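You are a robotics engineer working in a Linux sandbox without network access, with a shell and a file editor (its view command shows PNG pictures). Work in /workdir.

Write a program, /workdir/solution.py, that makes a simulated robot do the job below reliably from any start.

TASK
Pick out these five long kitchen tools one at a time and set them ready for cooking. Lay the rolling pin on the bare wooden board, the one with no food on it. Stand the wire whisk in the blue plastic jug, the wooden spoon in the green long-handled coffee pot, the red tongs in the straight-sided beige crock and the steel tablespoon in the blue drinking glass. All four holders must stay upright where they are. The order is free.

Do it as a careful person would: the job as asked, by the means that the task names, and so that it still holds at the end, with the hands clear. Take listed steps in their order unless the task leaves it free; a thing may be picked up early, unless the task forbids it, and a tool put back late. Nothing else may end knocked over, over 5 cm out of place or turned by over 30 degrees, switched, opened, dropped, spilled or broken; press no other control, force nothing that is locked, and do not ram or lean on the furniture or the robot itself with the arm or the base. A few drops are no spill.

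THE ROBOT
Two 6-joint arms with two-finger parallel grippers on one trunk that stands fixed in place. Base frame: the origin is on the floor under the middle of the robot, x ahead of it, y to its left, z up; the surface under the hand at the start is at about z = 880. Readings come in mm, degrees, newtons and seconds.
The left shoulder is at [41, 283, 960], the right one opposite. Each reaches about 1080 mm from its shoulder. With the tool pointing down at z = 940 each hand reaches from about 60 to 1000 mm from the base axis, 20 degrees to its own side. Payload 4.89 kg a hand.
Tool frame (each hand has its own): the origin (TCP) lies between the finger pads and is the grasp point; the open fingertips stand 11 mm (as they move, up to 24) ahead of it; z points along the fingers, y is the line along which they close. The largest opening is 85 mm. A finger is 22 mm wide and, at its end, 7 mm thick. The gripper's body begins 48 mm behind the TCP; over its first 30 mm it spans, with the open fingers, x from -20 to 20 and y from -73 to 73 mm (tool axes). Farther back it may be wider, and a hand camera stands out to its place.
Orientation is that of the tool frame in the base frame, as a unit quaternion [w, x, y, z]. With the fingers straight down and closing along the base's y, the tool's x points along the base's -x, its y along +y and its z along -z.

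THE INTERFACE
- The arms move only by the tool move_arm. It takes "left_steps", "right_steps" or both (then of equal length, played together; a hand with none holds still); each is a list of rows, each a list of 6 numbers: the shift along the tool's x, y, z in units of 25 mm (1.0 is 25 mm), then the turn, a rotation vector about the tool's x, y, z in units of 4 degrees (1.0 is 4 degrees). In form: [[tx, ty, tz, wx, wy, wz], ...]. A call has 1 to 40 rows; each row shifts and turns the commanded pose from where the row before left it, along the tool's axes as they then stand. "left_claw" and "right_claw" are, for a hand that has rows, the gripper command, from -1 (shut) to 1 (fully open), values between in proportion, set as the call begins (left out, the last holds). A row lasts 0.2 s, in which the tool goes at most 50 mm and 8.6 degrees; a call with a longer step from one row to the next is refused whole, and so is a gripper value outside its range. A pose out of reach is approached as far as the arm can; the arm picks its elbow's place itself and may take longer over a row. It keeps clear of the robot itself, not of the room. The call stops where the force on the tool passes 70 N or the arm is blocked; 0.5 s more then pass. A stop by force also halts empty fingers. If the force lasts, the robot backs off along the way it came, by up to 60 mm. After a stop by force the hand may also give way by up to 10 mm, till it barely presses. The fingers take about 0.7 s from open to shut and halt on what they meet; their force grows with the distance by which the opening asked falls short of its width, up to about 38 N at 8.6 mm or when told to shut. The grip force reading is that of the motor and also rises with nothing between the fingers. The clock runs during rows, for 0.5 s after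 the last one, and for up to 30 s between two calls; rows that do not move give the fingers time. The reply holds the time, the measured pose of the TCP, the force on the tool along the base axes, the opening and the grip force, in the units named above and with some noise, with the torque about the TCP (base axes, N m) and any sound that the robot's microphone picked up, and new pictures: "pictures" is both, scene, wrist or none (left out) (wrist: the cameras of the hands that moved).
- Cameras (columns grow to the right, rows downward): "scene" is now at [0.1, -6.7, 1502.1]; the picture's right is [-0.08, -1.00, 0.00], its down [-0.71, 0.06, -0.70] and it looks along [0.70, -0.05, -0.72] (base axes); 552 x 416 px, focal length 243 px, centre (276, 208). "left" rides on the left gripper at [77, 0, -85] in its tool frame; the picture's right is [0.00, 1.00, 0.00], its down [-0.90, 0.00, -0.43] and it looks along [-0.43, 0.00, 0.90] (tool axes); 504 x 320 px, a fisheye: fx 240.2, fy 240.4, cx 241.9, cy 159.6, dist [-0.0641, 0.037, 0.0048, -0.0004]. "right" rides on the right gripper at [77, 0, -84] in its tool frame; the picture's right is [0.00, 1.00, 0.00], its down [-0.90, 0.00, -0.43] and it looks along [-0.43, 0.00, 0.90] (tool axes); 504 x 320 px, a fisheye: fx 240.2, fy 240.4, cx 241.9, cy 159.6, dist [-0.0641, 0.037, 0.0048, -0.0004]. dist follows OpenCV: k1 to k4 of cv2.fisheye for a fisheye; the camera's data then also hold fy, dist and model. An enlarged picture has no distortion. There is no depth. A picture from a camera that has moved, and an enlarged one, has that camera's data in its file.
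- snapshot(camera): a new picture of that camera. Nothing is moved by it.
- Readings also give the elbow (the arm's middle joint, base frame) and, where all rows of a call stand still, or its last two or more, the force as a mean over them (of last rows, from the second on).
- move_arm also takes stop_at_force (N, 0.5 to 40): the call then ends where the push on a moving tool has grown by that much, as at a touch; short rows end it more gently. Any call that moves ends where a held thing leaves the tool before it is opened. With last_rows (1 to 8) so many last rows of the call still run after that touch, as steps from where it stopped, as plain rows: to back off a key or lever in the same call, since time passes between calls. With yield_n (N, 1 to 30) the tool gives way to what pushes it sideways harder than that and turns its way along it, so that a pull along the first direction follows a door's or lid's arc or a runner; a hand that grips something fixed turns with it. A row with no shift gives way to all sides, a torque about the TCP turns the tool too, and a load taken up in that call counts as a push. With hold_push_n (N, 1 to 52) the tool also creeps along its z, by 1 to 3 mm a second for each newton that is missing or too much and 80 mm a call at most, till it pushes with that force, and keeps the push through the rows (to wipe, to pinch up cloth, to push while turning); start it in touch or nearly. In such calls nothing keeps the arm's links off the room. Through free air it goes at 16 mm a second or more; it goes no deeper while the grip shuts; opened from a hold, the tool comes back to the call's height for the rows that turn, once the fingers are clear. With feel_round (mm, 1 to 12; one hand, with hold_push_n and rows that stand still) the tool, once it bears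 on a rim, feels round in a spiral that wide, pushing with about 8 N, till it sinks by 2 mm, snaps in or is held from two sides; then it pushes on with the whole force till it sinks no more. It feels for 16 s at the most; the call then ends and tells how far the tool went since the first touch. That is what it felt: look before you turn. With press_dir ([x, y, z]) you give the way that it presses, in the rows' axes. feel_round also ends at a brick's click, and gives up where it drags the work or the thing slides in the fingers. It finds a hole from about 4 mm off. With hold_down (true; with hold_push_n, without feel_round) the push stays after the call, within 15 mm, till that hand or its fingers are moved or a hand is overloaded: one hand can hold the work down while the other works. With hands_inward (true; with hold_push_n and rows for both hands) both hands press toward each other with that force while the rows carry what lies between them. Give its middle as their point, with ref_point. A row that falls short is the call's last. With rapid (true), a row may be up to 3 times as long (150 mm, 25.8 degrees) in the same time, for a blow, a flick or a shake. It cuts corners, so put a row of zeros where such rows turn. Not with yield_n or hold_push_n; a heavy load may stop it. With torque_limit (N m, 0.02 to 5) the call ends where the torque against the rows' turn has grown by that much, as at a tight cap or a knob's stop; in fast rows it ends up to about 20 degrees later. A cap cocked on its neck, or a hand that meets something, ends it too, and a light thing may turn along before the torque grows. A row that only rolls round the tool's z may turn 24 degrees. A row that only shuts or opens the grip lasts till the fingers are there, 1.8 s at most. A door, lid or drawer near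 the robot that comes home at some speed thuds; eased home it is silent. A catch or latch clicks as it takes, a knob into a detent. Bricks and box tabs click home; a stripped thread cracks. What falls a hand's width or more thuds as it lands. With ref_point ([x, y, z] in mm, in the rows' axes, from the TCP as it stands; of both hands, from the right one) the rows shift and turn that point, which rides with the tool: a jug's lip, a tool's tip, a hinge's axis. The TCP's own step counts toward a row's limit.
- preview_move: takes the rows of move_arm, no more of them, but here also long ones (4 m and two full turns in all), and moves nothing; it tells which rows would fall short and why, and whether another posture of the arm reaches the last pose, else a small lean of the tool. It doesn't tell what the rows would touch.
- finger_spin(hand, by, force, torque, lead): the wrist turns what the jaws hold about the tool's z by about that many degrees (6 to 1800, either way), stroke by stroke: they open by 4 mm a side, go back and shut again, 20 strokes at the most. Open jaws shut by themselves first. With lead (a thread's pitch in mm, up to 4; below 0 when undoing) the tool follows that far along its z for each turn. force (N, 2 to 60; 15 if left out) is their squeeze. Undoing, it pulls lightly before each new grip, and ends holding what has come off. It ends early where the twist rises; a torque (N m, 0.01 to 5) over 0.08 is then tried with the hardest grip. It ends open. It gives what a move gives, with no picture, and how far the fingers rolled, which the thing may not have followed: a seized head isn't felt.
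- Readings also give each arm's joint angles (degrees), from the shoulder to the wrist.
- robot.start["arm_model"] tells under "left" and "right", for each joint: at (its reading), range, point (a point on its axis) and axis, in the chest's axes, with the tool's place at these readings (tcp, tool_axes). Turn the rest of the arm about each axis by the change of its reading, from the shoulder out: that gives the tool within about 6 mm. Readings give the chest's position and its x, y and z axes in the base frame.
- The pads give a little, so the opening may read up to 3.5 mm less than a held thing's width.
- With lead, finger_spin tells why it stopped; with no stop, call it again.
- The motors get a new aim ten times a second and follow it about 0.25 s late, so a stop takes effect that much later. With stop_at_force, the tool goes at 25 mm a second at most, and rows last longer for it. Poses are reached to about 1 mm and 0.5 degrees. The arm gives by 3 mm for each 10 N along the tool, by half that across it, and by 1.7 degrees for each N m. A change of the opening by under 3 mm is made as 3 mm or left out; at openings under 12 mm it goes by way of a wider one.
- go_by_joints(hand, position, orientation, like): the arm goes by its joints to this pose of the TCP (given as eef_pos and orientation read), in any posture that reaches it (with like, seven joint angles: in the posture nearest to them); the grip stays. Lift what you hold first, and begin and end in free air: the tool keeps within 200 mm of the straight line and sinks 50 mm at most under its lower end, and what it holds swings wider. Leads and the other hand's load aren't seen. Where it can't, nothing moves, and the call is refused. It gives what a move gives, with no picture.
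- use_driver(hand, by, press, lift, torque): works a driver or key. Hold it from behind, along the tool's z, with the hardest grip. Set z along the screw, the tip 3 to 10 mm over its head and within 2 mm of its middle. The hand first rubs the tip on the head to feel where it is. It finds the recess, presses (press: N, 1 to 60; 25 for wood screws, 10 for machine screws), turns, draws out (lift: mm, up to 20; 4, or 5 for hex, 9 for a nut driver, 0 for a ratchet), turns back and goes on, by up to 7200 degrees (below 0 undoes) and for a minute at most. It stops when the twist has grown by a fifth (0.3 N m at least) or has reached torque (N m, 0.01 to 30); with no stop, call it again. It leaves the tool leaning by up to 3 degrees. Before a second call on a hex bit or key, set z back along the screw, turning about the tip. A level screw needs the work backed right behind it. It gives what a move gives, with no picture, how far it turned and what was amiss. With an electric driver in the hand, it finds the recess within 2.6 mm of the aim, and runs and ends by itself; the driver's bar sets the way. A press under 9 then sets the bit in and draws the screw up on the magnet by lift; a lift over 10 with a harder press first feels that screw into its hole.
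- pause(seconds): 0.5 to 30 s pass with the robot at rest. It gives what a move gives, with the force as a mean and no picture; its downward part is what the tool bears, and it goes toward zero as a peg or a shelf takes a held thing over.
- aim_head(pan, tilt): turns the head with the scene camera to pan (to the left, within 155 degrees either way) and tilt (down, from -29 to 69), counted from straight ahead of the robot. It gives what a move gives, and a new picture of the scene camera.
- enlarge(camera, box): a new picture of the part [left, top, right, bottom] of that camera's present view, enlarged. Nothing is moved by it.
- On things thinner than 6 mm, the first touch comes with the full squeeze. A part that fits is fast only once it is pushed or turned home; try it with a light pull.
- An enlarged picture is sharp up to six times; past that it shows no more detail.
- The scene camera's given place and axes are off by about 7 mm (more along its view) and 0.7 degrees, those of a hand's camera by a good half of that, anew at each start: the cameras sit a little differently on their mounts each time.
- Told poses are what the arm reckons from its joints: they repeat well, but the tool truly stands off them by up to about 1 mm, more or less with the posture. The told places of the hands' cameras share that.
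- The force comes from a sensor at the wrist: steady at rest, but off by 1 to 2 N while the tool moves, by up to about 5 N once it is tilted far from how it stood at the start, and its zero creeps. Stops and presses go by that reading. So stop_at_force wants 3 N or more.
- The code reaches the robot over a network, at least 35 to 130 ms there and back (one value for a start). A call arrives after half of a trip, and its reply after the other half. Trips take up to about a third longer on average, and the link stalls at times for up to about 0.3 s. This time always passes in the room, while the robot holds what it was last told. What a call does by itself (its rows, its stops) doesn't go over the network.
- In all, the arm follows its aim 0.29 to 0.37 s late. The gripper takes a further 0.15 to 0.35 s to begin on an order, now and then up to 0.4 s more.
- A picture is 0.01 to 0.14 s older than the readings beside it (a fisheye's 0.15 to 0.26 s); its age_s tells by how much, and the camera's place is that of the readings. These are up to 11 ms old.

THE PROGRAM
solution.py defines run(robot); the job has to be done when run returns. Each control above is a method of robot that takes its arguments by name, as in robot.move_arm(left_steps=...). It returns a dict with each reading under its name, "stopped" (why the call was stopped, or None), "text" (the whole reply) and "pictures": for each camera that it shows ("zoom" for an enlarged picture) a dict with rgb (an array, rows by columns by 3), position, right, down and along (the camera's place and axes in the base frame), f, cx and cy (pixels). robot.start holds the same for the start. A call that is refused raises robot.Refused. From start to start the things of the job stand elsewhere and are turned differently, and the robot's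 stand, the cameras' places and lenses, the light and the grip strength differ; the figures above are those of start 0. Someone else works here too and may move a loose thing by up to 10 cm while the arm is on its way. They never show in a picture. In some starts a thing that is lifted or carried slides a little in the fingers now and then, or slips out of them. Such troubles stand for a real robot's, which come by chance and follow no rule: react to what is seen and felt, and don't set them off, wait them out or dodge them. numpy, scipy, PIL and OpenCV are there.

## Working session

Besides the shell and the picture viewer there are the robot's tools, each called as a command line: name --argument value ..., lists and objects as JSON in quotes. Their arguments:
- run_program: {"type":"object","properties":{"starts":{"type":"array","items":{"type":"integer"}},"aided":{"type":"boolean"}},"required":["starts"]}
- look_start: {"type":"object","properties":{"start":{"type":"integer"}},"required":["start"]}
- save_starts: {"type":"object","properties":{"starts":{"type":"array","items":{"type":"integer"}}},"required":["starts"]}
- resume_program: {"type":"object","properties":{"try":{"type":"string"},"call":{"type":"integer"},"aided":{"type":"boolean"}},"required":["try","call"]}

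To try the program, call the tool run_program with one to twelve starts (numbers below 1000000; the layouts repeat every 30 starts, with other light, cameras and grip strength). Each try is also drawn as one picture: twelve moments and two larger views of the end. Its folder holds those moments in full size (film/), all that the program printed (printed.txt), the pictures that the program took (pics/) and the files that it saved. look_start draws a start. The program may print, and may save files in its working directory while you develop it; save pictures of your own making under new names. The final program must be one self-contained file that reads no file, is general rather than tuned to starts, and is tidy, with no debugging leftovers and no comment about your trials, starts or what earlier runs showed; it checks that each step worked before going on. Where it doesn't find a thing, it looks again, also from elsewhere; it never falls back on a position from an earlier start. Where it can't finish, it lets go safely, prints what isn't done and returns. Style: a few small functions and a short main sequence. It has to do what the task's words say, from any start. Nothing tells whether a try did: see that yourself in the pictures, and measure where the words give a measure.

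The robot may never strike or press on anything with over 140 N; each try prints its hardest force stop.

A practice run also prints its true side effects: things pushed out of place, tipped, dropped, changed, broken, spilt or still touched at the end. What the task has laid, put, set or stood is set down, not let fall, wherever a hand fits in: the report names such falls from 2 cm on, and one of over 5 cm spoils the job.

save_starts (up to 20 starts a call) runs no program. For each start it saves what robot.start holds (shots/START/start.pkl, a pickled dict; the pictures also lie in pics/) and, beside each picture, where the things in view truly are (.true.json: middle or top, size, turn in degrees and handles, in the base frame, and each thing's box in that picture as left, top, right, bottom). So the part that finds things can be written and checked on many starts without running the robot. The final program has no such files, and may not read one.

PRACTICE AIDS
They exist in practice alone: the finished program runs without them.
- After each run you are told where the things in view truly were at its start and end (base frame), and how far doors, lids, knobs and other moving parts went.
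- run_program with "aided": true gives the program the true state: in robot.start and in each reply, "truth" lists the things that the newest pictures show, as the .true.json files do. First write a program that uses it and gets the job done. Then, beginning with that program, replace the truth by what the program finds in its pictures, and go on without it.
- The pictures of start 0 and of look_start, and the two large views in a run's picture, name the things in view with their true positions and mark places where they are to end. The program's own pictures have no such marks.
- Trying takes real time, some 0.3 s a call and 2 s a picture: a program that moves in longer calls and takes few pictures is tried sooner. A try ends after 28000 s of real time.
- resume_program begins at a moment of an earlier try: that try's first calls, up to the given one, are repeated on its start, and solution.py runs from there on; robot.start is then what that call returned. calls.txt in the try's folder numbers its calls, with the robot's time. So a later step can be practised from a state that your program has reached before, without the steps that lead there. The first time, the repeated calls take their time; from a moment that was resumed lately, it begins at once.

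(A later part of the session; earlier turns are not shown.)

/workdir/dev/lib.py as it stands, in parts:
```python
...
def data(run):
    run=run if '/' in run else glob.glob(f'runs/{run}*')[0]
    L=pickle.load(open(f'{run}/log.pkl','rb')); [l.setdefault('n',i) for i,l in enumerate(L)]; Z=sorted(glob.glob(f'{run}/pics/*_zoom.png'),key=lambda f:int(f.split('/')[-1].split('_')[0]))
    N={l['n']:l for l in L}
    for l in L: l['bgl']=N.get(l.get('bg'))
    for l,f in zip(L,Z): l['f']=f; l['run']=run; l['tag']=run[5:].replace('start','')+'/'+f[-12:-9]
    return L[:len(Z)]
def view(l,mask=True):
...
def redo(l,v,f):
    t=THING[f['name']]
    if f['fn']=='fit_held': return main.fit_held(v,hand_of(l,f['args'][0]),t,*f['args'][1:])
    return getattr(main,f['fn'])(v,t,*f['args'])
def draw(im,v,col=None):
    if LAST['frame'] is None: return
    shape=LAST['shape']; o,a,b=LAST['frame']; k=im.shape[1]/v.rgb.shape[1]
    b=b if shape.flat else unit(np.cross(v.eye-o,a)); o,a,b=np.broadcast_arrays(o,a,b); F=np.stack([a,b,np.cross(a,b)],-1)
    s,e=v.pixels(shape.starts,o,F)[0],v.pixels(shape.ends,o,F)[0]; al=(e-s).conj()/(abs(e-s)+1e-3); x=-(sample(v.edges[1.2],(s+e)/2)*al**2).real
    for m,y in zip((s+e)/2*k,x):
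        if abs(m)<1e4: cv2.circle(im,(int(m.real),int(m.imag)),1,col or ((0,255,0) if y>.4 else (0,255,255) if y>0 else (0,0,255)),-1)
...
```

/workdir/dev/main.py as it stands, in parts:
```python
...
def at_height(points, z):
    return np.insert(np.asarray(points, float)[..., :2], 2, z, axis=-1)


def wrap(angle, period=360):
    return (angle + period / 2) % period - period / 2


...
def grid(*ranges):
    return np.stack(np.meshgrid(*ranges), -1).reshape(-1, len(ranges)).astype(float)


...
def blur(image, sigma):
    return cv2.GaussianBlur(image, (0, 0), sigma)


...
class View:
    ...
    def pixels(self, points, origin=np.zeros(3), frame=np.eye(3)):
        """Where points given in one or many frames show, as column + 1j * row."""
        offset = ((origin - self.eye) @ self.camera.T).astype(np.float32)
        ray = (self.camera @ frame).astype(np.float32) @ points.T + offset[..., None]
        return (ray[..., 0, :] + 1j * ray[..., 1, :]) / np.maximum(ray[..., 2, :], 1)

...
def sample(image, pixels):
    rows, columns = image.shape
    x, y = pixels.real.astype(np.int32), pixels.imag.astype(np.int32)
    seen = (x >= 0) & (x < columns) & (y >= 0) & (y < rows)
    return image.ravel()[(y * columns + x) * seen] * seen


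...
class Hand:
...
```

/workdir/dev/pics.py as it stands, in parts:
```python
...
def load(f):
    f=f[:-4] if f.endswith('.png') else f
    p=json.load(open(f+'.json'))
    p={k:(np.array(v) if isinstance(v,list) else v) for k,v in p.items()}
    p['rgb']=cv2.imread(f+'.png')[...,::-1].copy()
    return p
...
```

```bash
cd /workdir
grep -v "survey.*fit_holder" runs/016_start108/dev.txt | grep -v "as much as was asked" | cut -c1-150
```

```text
  17.3 #12 survey left 6 fit_lying tablespoon 0.58 [-293.2  -89.3 -129. ]
  17.3 #12 survey left 8 fit_lying tablespoon 0.49 [-316.3 -887.4   61.5]
  17.3 #12 survey right 10 fit_lying tablespoon 0.83 [-5.6 -0.5 -0.3]
  17.3 #12 survey right 12 fit_lying tablespoon 0.77 [-5.6  0.6  0.6]
  30.8 #15 hover right 15 fit_lying tablespoon 0.82 [-3.3 -1.1  0. ]
  41.8 #20 grip right 0 10.80 [ 515.6 -243.9  906.5] [-155.1  -32.2]
  65.5 #30 held 30 tablespoon 0.69 foot change [-6.6  0.   5.8] true mark (along, off, side) [97.4 -0.3  1.3]
  65.5 #30 aim left 30 fit_holder blue glass 0.47 [-0.3 -1.2]
  67.2 #32 held 32 tablespoon 0.71 foot change [-6.1  0.   6.7] true mark (along, off, side) [97.6  1.   1.3]
  67.2 #32 aim left 32 fit_holder blue glass 0.48 [-0.5 -0.9]
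  79.2 #36 stand left 36 fit_holder blue glass 0.43 [-0.3 -0.8]
  81.5 #37 grip right 30 29.70 [ 858.    19.8 1043.2] [20.3 45.1]
  87.2 #41 stand left 41 fit_standing tablespoon 0.84 [-25.7  -9.   21.4  12.6   6.2]
 108.1 #53 survey left 47 fit_lying tongs 0.59 [-4.5  1.9 -0.6]
 108.1 #53 survey right 51 fit_lying tongs 0.59 [-3.2 -0.6  1.3]
 122.0 #56 hover right 56 fit_lying tongs 0.55 [8.1 0.  0.6]
 123.8 #58 hover right 58 fit_lying tongs 0.55 [ 8.1 -0.1  0.6]
 133.5 #62 grip right 0 4.10 [566.7 -23.  920.7] [184.1 -34.2]
 137.4 #64 stop stopped in row 6 (right hand): the held thing left the tool; the commanded pose is now the measured one
 141.7 #67 grip right 0 0.00 [ 566.7  -29.5 1095.4] [183.8 -34.3]
 143.6 #68 grip right 15.00 14.90 [ 566.7  -29.5 1095.4] [183.8 -34.3]
 170.3 #81 survey left 75 fit_lying tongs 0.55 [ 4.2  0.3 -1.1]
 170.3 #81 survey right 79 fit_lying tongs 0.53 [ 9.  -0.2 -1.1]
 183.8 #84 hover right 84 fit_lying tongs 0.57 [11.7 -0.4 -1.1]
 185.5 #86 hover right 86 fit_lying tongs 0.56 [11.3  0.4 -0.7]
 195.5 #90 grip right 0 4.30 [560.7 -33.6 923.1] [176.4 -34.2]
 218.5 #100 held 100 tongs 0.41 foot change [-24.5  -0.  -14. ] true mark (along, off, side) [ 78.1  -1.1 -16.1]
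 218.5 #100 aim left 100 fit_holder beige crock 0.56 [-1.8  0.2]
 220.5 #102 held 102 tongs 0.42 foot change [6.5 0.  2.8] true mark (along, off, side) [113.4  -0.6 -15.3]
 220.5 #102 aim left 102 fit_holder beige crock 0.55 [-1.3  0.1]
 222.6 #104 held 104 tongs 0.42 foot change [-23.3  -0.  -12.6] true mark (along, off, side) [ 80.1  -0.9 -16.1]
 222.6 #104 aim left 104 fit_holder beige crock 0.57 [-1.2 -0. ]
 224.8 #106 held 106 tongs 0.45 foot change [-7.9 -0.  -9.2] true mark (along, off, side) [ 94.2  -0.3 -15.6]
 224.8 #106 aim left 106 fit_holder beige crock 0.53 [-1.2 -0. ]
 226.7 #108 held 108 tongs 0.44 foot change [6.6 0.  3.7] true mark (along, off, side) [113.7  -0.8 -15.1]
 226.7 #108 aim left 108 fit_holder beige crock 0.53 [-1.7  0.2]
 237.4 #112 stand left 112 fit_holder beige crock 0.39 [-1.6  0.2]
 239.6 #113 grip right 24 24.00 [ 768.7 -176.1 1075.2] [ 8.6 43.4]
 245.2 #117 stand left 117 fit_standing tongs 0.62 [-31.8  13.2  44.    7.7  86.8]
 265.4 #129 survey left 123 fit_lying bare board 0.39 [ 471.5 -207.9   75.4]
 265.4 #129 survey left 125 fit_lying bare board 0.35 [1178.5 -315.2   88.1]
 265.4 #129 survey right 127 fit_lying bare board 0.33 [ 476.2 -207.    71.4]
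 265.4 #129 survey right 129 fit_lying bare board 0.89 [-0.3  0.6 -0. ]
 265.4 #129 survey left 123 fit_lying rolling pin 0.85 [-5.3  0.9  0.1]
 265.4 #129 survey left 125 fit_lying rolling pin 0.31 [-208.7 -470.1  -86.2]
 265.4 #129 survey right 127 fit_lying rolling pin 0.83 [-3.2 -0.8 -0.9]
 274.9 #132 hover right 132 fit_lying rolling pin 0.78 [ 1.6  0.2 -0.2]
 276.5 #134 hover right 134 fit_lying rolling pin 0.75 [ 3.4 -0.2 -0. ]
 284.2 #137 grip right 0 54.80 [562.   70.  909.8] [-0.1  0.2]
 299.9 #144 lay left 144 fit_lying bare board 0.83 [ 1.8 -0.1  0.3]
 302.2 #146 lay left 146 fit_lying bare board 0.77 [ 2.7  1.4 -0.6]
 303.9 #148 lay left 148 fit_lying bare board 0.63 [ 2.8  1.8 -0.5]
 306.3 #150 lay left 150 fit_lying bare board 0.77 [ 1.6  0.9 -0.1]
 308.8 #152 lay left 152 fit_lying bare board 0.74 [ 4.5  1.2 -0.2]
 311.2 #154 lay left 154 fit_lying bare board 0.72 [ 2.7  1.6 -0.5]
 320.4 #158 grip right 0 54.80 [ 534.1 -477.9 1015.7] [-72.4   0. ]
 335.6 #163 grip right 70.10 70.70 [562.   70.9 923.7] [0.3 0. ]
 358.9 #176 survey left 170 fit_lying bare board 0.37 [ 474.9 -210.3   76. ]
 358.9 #176 survey left 172 fit_lying bare board 0.27 [ 962.4 -698.2   70.8]
 358.9 #176 survey right 174 fit_lying bare board 0.34 [ 473.3 -208.1   72.2]
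 358.9 #176 survey right 176 fit_lying bare board 0.89 [ 1.9  0.3 -0.2]
 358.9 #176 survey left 170 fit_lying rolling pin 0.87 [-4.3  0.1  0.4]
 358.9 #176 survey left 172 fit_lying rolling pin 0.27 [-207.7 -483.9  -85.8]
 358.9 #176 survey right 174 fit_lying rolling pin 0.84 [-4.1 -0.6 -0.2]
 368.1 #179 hover right 179 fit_lying rolling pin 0.77 [2.5 0.1 0.3]
 369.7 #181 hover right 181 fit_lying rolling pin 0.75 [4.1 0.4 0.4]
 377.2 #184 grip right 0 54.80 [561.7  70.1 908.9] [ 0.3 -0.1]
 392.7 #191 lay left 191 fit_lying bare board 0.89 [ 2.2  1.1 -0.1]
 395.0 #193 lay left 193 fit_lying bare board 0.78 [ 2.9  1.5 -0.4]
 397.2 #195 lay left 195 fit_lying bare board 0.62 [1.9 1.5 0.1]
 399.8 #197 lay left 197 fit_lying bare board 0.73 [ 2.7  0.2 -0. ]
 401.8 #199 lay left 199 fit_lying bare board 0.64 [ 3.1  0.9 -0.3]
 411.5 #203 grip right 69 69.70 [ 534.7 -478.2  913.5] [-72.3   0.2]
 417.1 #207 lay left 207 fit_lying rolling pin 0.64 [-21.    1.9  -0.4]
 439.5 #219 survey left 213 fit_lying whisk 0.77 [-0.9  1.1  0.9]
 439.5 #219 survey left 215 fit_lying whisk 0.44 [41.5 12.2 -4. ]
 439.5 #219 survey right 217 fit_lying whisk 0.72 [ 2.3 -2.5 -2. ]
 439.5 #219 survey right 219 fit_lying whisk 0.34 [  39.6 -278.3   28.6]
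 447.9 #222 hover left 222 fit_lying whisk 0.72 [-11.1   2.    0.2]
 449.6 #224 hover left 224 fit_lying whisk 0.73 [-12.1   2.3   0.1]
 462.4 #229 grip left 0 0.00 [655.3 148.2 910.2] [  0.1 -29.8]
 467.1 #232 grip left 15.00 15.10 [655.5 148.4 910.5] [ -0.3 -29.8]
 489.7 #245 survey left 239 fit_lying whisk 0.77 [5.6 2.  0.8]
 489.7 #245 survey left 241 fit_lying whisk 0.40 [356.9 290.5 -88.7]
 489.7 #245 survey right 243 fit_lying whisk 0.75 [ 2.8 -1.4 -1.6]
 489.7 #245 survey right 245 fit_lying whisk 0.37 [  85.9 -196.2   27.7]
 497.8 #248 hover left 248 fit_lying whisk 0.72 [-10.9   2.3  -0.5]
 499.5 #250 hover left 250 fit_lying whisk 0.74 [-10.1   2.1  -0.5]
 512.2 #255 grip left 0 20.00 [612.5  69.3 910.5] [  0.5 -29.9]
 531.9 #265 held 265 whisk 0.26 foot change [ 2.3  0.  -6.1] true mark (along, off, side) [225.4  -2.3   0.8]
 531.9 #265 aim right 265 fit_holder blue jug 0.63 [1.5 2.7]
 544.8 #269 stand right 269 fit_holder blue jug 0.58 [0.9 2.5]
 546.9 #270 grip left 50 50.00 [ 684.9  425.3 1077.9] [12.7 44.1]
 552.6 #274 stand right 274 fit_standing whisk 0.53 [-25.4  16.8  29.8 -12.3  72.3]
 572.9 #286 survey left 280 fit_lying wooden spoon 0.91 [-1.3  1.6  0.7]
 572.9 #286 survey left 282 fit_lying wooden spoon 0.32 [-170.3 -600.6  -95.5]
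 572.9 #286 survey right 284 fit_lying wooden spoon 0.89 [-2.1 -0.4  0.4]
 572.9 #286 survey right 286 fit_lying wooden spoon 0.42 [-82.5 425.8  91.3]
 584.4 #289 hover left 289 fit_lying wooden spoon 0.90 [ 3.2 -0.8  0.6]
 595.6 #294 grip left 0 10.80 [548.1   1.5 910.7] [-179.4  -27.9]
 623.1 #304 held 304 wooden spoon 0.85 foot change [5.  0.  2.8] true mark (along, off, side) [92.7 -0.3 -0.7]
 623.1 #304 aim right 304 fit_holder green pot 0.52 [-0.6  3.1]
 634.4 #308 stand right 308 fit_holder green pot 0.42 [-0.5  2.4]
 636.6 #309 grip left 36 35.60 [ 492.6  524.8 1082.5] [30.5 45.9]
 642.2 #313 stand right 313 fit_standing wooden spoon 0.73 [-31.7 -13.9  36.8  32.9  34.3]
 652.5 #317 cpu 44.25 {'left': [-4.5, 0.4, -3.1], 'right': [1.2, -3.2, 2.8]}
```

View /workdir/runs/016_start91/film.png

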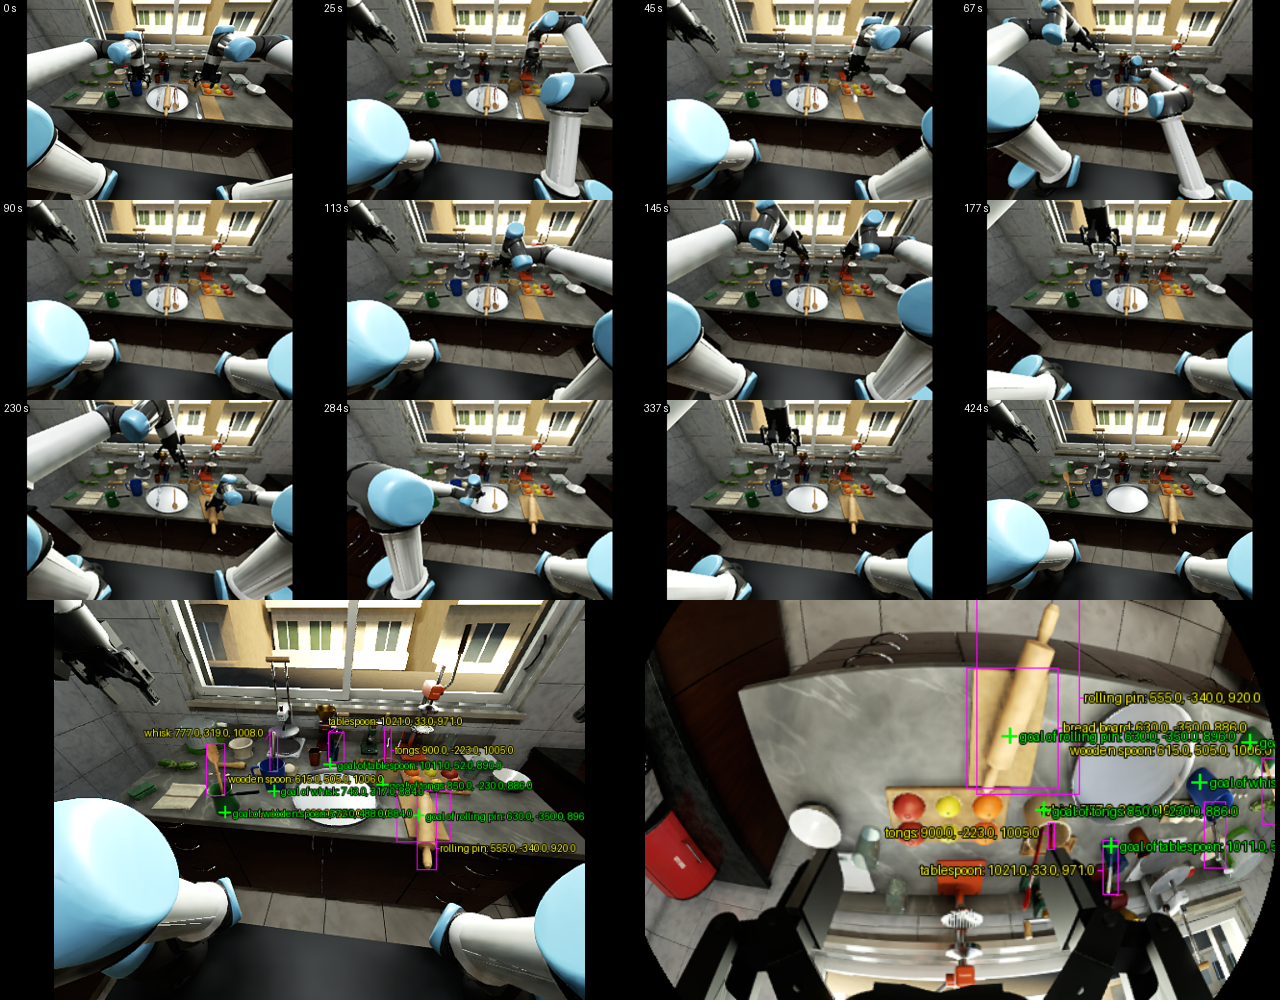

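```bash
cd /workdir; export OMP_NUM_THREADS=1; cat > /tmp/a.py <<'E'
import sys; sys.path.insert(0,'/workdir/dev')
from lib import *
ims=[]
for run,kind,k in (('016_start91','lay',0),('016_start91','survey',-1),('016_start108','lay',1)):
    l=[l for l in data(run) if l['kind']==kind and l['name']=='rolling pin'][k]; v=view(l); im=np.ascontiguousarray(v.raw[...,::-1]); 
    cs,_=cv2.findContours((blur(v.maps['fruit'],2)>.7).astype(np.uint8),cv2.RETR_LIST,1); cv2.drawContours(im,cs,-1,(255,0,255),1); ims.append(im)
cv2.imwrite('view/a.png',np.hstack(ims))
for run in sorted(glob.glob('runs/01[3-6]*')):
    S={'board':[], 'orange':[], 'pin':[], 'lemon':[], 'pomegranate':[]}
    L=[l for l in data(run) if l['kind'] in('survey','survey_hand') and 'R' in l][:4]
    for l in L:
        l.setdefault('cal',np.zeros(3)); v=view(l); hsv=cv2.cvtColor(v.rgb+3,cv2.COLOR_RGB2HSV); T=L[-1]['all']
        for k,n,r in (('board','bread board',50),('orange','orange half',15),('pin','rolling pin',10),('lemon','lemon half',10),('pomegranate','pomegranate half',15)):
            if n in T:
                p=v.pixels((np.array(T[n]['centre'])+at_height(grid(np.linspace(-r,r,5),np.linspace(-r,r,5)),8)).astype(np.float32)); s=sample(hsv[...,1],p); h=sample(hsv[...,0],p)
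                if s.min()>0 and l['side']=='right': S[k].append((int(np.median(wrap(h))),round(float(np.median(s)),2)))
    print(run[5:],{k:v[-1:] for k,v in S.items()})
print(T['orange half'],T.get('fruit board'))
E
python3 /tmp/a.py
```

```text
013_start31 {'board': [(39, 0.34)], 'orange': [(35, 0.64)], 'pin': [(57, 0.19)], 'lemon': [(59, 0.53)], 'pomegranate': []}
013_start54 {'board': [(42, 0.33)], 'orange': [(38, 0.67)], 'pin': [(44, 0.19)], 'lemon': [], 'pomegranate': []}
013_start72 {'board': [(41, 0.42)], 'orange': [(33, 0.71)], 'pin': [(44, 0.3)], 'lemon': [], 'pomegranate': []}
014_start62 {'board': [(43, 0.38)], 'orange': [(31, 0.73)], 'pin': [(41, 0.33)], 'lemon': [], 'pomegranate': []}
014_start65 {'board': [(41, 0.39)], 'orange': [(36, 0.68)], 'pin': [(40, 0.27)], 'lemon': [], 'pomegranate': []}
014_start70 {'board': [(40, 0.42)], 'orange': [], 'pin': [(43, 0.3)], 'lemon': [], 'pomegranate': []}
014_start73 {'board': [(39, 0.39)], 'orange': [], 'pin': [(37, 0.33)], 'lemon': [], 'pomegranate': []}
014_start76 {'board': [(42, 0.4)], 'orange': [], 'pin': [(40, 0.33)], 'lemon': [], 'pomegranate': []}
014_start78 {'board': [(38, 0.42)], 'orange': [(30, 0.71)], 'pin': [(39, 0.33)], 'lemon': [], 'pomegranate': []}
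014_start79 {'board': [(37, 0.43)], 'orange': [(30, 0.72)], 'pin': [(39, 0.34)], 'lemon': [], 'pomegranate': []}
014_start86 {'board': [(38, 0.47)], 'orange': [(32, 0.74)], 'pin': [(37, 0.35)], 'lemon': [], 'pomegranate': []}
014_start89 {'board': [(36, 0.44)], 'orange': [], 'pin': [(37, 0.35)], 'lemon': [], 'pomegranate': []}
015_start42 {'board': [(49, 0.19)], 'orange': [], 'pin': [(59, 0.1)], 'lemon': [], 'pomegranate': []}
016_start108 {'board': [(38, 0.44)], 'orange': [(30, 0.76)], 'pin': [(39, 0.35)], 'lemon': [(56, 0.68)], 'pomegranate': [(9, 0.63)]}
016_start114 {'board': [(40, 0.42)], 'orange': [(33, 0.69)], 'pin': [(40, 0.35)], 'lemon': [(58, 0.64)], 'pomegranate': []}
016_start91 {'board': [(42, 0.41)], 'orange': [(32, 0.73)], 'pin': [(40, 0.33)], 'lemon': [], 'pomegranate': []}
016_start92 {'board': [(43, 0.3)], 'orange': [], 'pin': [(42, 0.23)], 'lemon': [], 'pomegranate': []}Traceback (most recent call last):
  File "/tmp/a.py", line 18, in <module>
    print(T['orange half'],T.get('fruit board'))
          ~^^^^^^^^^^^^^^^
KeyError: 'orange half'
```

View /workdir/view/a.png

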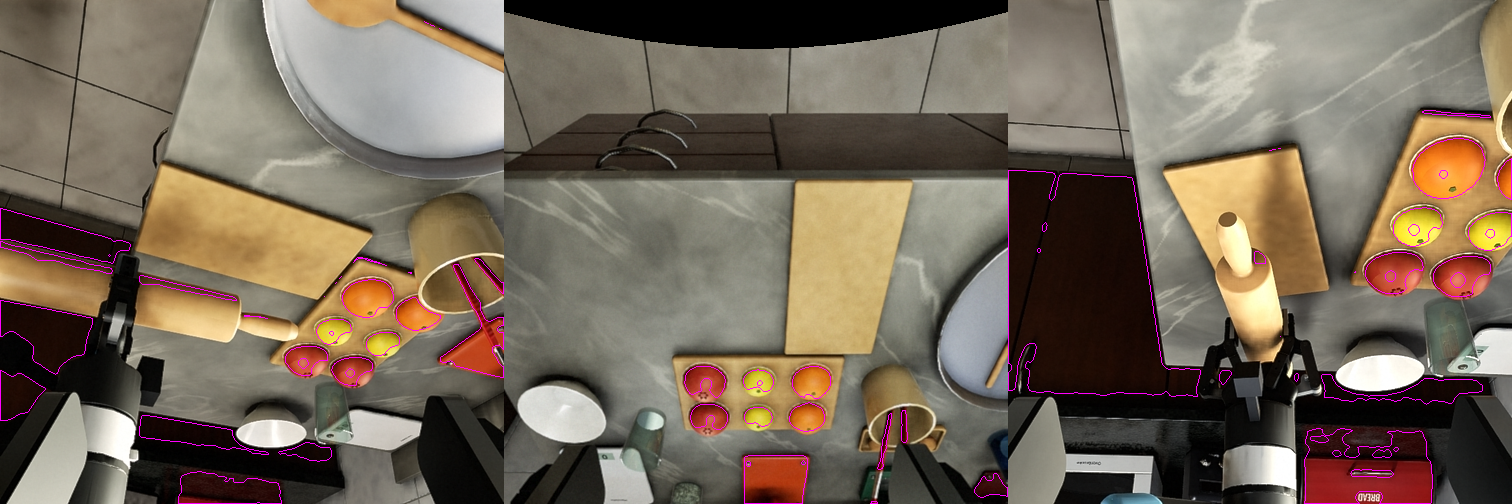

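```bash
cd /workdir; export OMP_NUM_THREADS=1; cat > dev/stat.py <<'E'
"""Summary of logged fits: python3 dev/stat.py FROM [TO]"""
import sys,glob,pickle,numpy as np,collections,os
os.chdir('/workdir'); a=int(sys.argv[1]); b=int(sys.argv[2]) if len(sys.argv)>2 else 999
S=collections.defaultdict(list)
for run in sorted(glob.glob('runs/*')):
    if not(a<=int(run[5:8])<=b and os.path.exists(run+'/log.pkl')): continue
    L=pickle.load(open(run+'/log.pkl','rb')); g=0; prev=None; G=collections.defaultdict(list)
    for l in L:
        g+=l['kind']!=prev; prev=l['kind']
        for f in l['fits']:
            f['tag']=f"{run[14:]}#{l['n']}"
            if l['kind']=='survey': G[g,f['name']].append(f)
            else: S[f['name'],l['kind'],f['fn'][4:]].append(f)
    for (g,n),fs in G.items():
        S[n,'survey','best'].append(max(fs,key=lambda f:f['s']))
        S[n,'survey','false']+=[f for f in fs if f['e'] is not None and abs(f['e'][:2]).max()>60]
for k in sorted(S):
    fs=sorted(S[k],key=lambda f:f['s'])
    if not fs: continue
    if k[2]=='false': print(f'{"":34s} false max',' '.join('%.2f(%s)'%(f['s'],f['tag']) for f in fs[-2:])); continue
    E=[f for f in fs if f['e'] is not None and k[2]!='standing']; out=f'{k[0]:13s}{k[1]:7s}{k[2]:9s}{len(fs):4d} min {fs[0]["s"]:.2f}({fs[0]["tag"]}) med {fs[len(fs)//2]["s"]:.2f}'
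    if E:
        X=np.array([f['e'] for f in E]); m=np.median(X,0); D=abs(X-m); out+=f' err {m.round(0)} +-{D.max(0).round(0)} ({E[D.max(1).argmax()]["tag"]})'
    print(out)
E
mv dev/stat.py dev/summ.py; python3 dev/summ.py 16
cat > /tmp/a.py <<'E'
import sys; sys.path.insert(0,'/workdir/dev')
from lib import *
ims=[]
for run in sorted(glob.glob('runs/016*'))[:3]:
    L=data(run)
    for name in ('tablespoon','tongs','whisk','wooden spoon'):
        l=[l for l in L if l['kind']=='aim' and l['name']==name][-1]; v=view(l); f=[f for f in l['fits'] if f['fn']=='fit_held'][0]; s=redo(l,v,f)[0]
        im=np.ascontiguousarray(v.raw[...,::-1]); draw(im,v); m=np.dstack([(v.maps['new']*255).astype(np.uint8)]*3)
        im=np.hstack([im[180:,150:340],m[180:,150:340]]); cv2.putText(im,'%.2f'%s,(4,16),0,.6,(255,0,255),2); ims.append(im)
cv2.imwrite('view/a.png',np.vstack([np.hstack(ims[i:i+4]) for i in (0,4,8)]))
E
python3 /tmp/a.py
```

```text
bare board   lay    lying      17 min 0.62(108#195) med 0.77 err [ 2.  1. -0.] +-[9. 9. 1.] (91#105)
bare board   survey best        6 min 0.86(91#90) med 0.89 err [ 3.  1. -0.] +-[3. 3. 0.] (108#129)
                                   false max 0.42(92#85) 0.43(91#86)
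beige crock  aim    holder     11 min 0.48(114#72) med 0.55 err [-1.  0.] +-[4. 6.] (91#72)
beige crock  stand  holder      4 min 0.34(114#75) med 0.39 err [0. 1.] +-[7. 9.] (114#75)
beige crock  survey best        9 min 0.60(108#81) med 0.63 err [-1. -1.] +-[3. 2.] (92#49)
                                   false max 0.26(92#47) 0.29(92#8)
blue glass   aim    holder      6 min 0.46(114#30) med 0.52 err [-0.  0.] +-[5. 5.] (114#30)
blue glass   stand  holder      4 min 0.41(114#34) med 0.43 err [ 1. -1.] +-[5. 4.] (91#36)
blue glass   survey best        4 min 0.52(91#6) med 0.66 err [3. 0.] +-[12.  1.] (91#6)
                                   false max 0.09(114#8) 0.10(108#8)
blue jug     aim    holder      4 min 0.63(108#265) med 0.75 err [2. 1.] +-[3. 4.] (92#146)
blue jug     stand  holder      4 min 0.58(108#269) med 0.70 err [1. 1.] +-[3. 5.] (92#150)
blue jug     survey best       20 min 0.58(114#147) med 0.70 err [2. 0.] +-[4. 2.] (91#86)
                                   false max 0.08(92#10) 0.10(114#10)
green pot    aim    holder      4 min 0.50(114#212) med 0.54 err [ 1. -0.] +-[4. 5.] (92#185)
green pot    stand  holder      4 min 0.38(114#216) med 0.44 err [ 1. -0.] +-[4. 4.] (92#189)
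green pot    survey best       24 min 0.31(108#282) med 0.40 err [1. 1.] +-[6. 3.] (91#164)
                                   false max 0.19(108#127) 0.19(108#284)
rolling pin  hover  lying       9 min 0.65(114#121) med 0.75 err [2. 0. 0.] +-[5. 1. 1.] (91#95)
rolling pin  lay    lying       4 min 0.56(114#141) med 0.71 err [-11.   0.  -0.] +-[25.  5.  0.] (114#141)
rolling pin  survey best        6 min 0.82(92#85) med 0.84 err [-5. -0. -0.] +-[2. 4. 1.] (114#116)
                                   false max 0.30(114#114) 0.31(108#125)
tablespoon   aim    held        6 min 0.54(91#32) med 0.69 err [97.  0.  1.] +-[7. 2. 7.] (92#30)
tablespoon   hover  lying       4 min 0.69(91#15) med 0.85 err [-4. -0. -0.] +-[3. 2. 1.] (92#15)
tablespoon   stand  standing    4 min 0.80(91#41) med 0.84
tablespoon   survey best        4 min 0.83(108#10) med 0.88 err [-1. -1. -0.] +-[5. 2. 1.] (108#10)
                                   false max 0.59(91#6) 0.61(114#6)
tongs        aim    held       11 min 0.30(92#68) med 0.44 err [ 94.  -1. -16.] +-[19.  5.  3.] (108#108)
tongs        hover  lying       8 min 0.50(92#54) med 0.56 err [8. 0. 0.] +-[5. 2. 1.] (92#54)
tongs        stand  standing    4 min 0.56(91#80) med 0.63
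tongs        survey best        5 min 0.50(92#45) med 0.52 err [ 4. -0. -0.] +-[10.  2.  2.] (114#45)
                                   false max 0.06(108#81) 0.06(108#53)
whisk        aim    held        4 min 0.26(108#265) med 0.46 err [223.  -2.   1.] +-[6. 3. 1.] (91#147)
whisk        hover  lying       8 min 0.70(114#156) med 0.73 err [-10.   2.  -0.] +-[4. 1. 1.] (114#156)
whisk        stand  standing    4 min 0.48(92#155) med 0.53
whisk        survey best        5 min 0.69(91#121) med 0.75 err [-1.  1.  1.] +-[7. 1. 2.] (108#239)
                                   false max 0.40(108#241) 0.45(92#124)
wooden spoon aim    held        4 min 0.83(92#185) med 0.85 err [92.  1.  0.] +-[8. 3. 1.] (114#212)
wooden spoon hover  lying       5 min 0.89(91#171) med 0.90 err [ 3.  1. -0.] +-[2. 2. 1.] (108#289)
wooden spoon stand  standing    4 min 0.63(114#221) med 0.73
wooden spoon survey best        4 min 0.90(91#166) med 0.91 err [-2.  1.  0.] +-[2. 3. 0.] (114#190)
                                   false max 0.45(114#192) 0.47(91#168)
```

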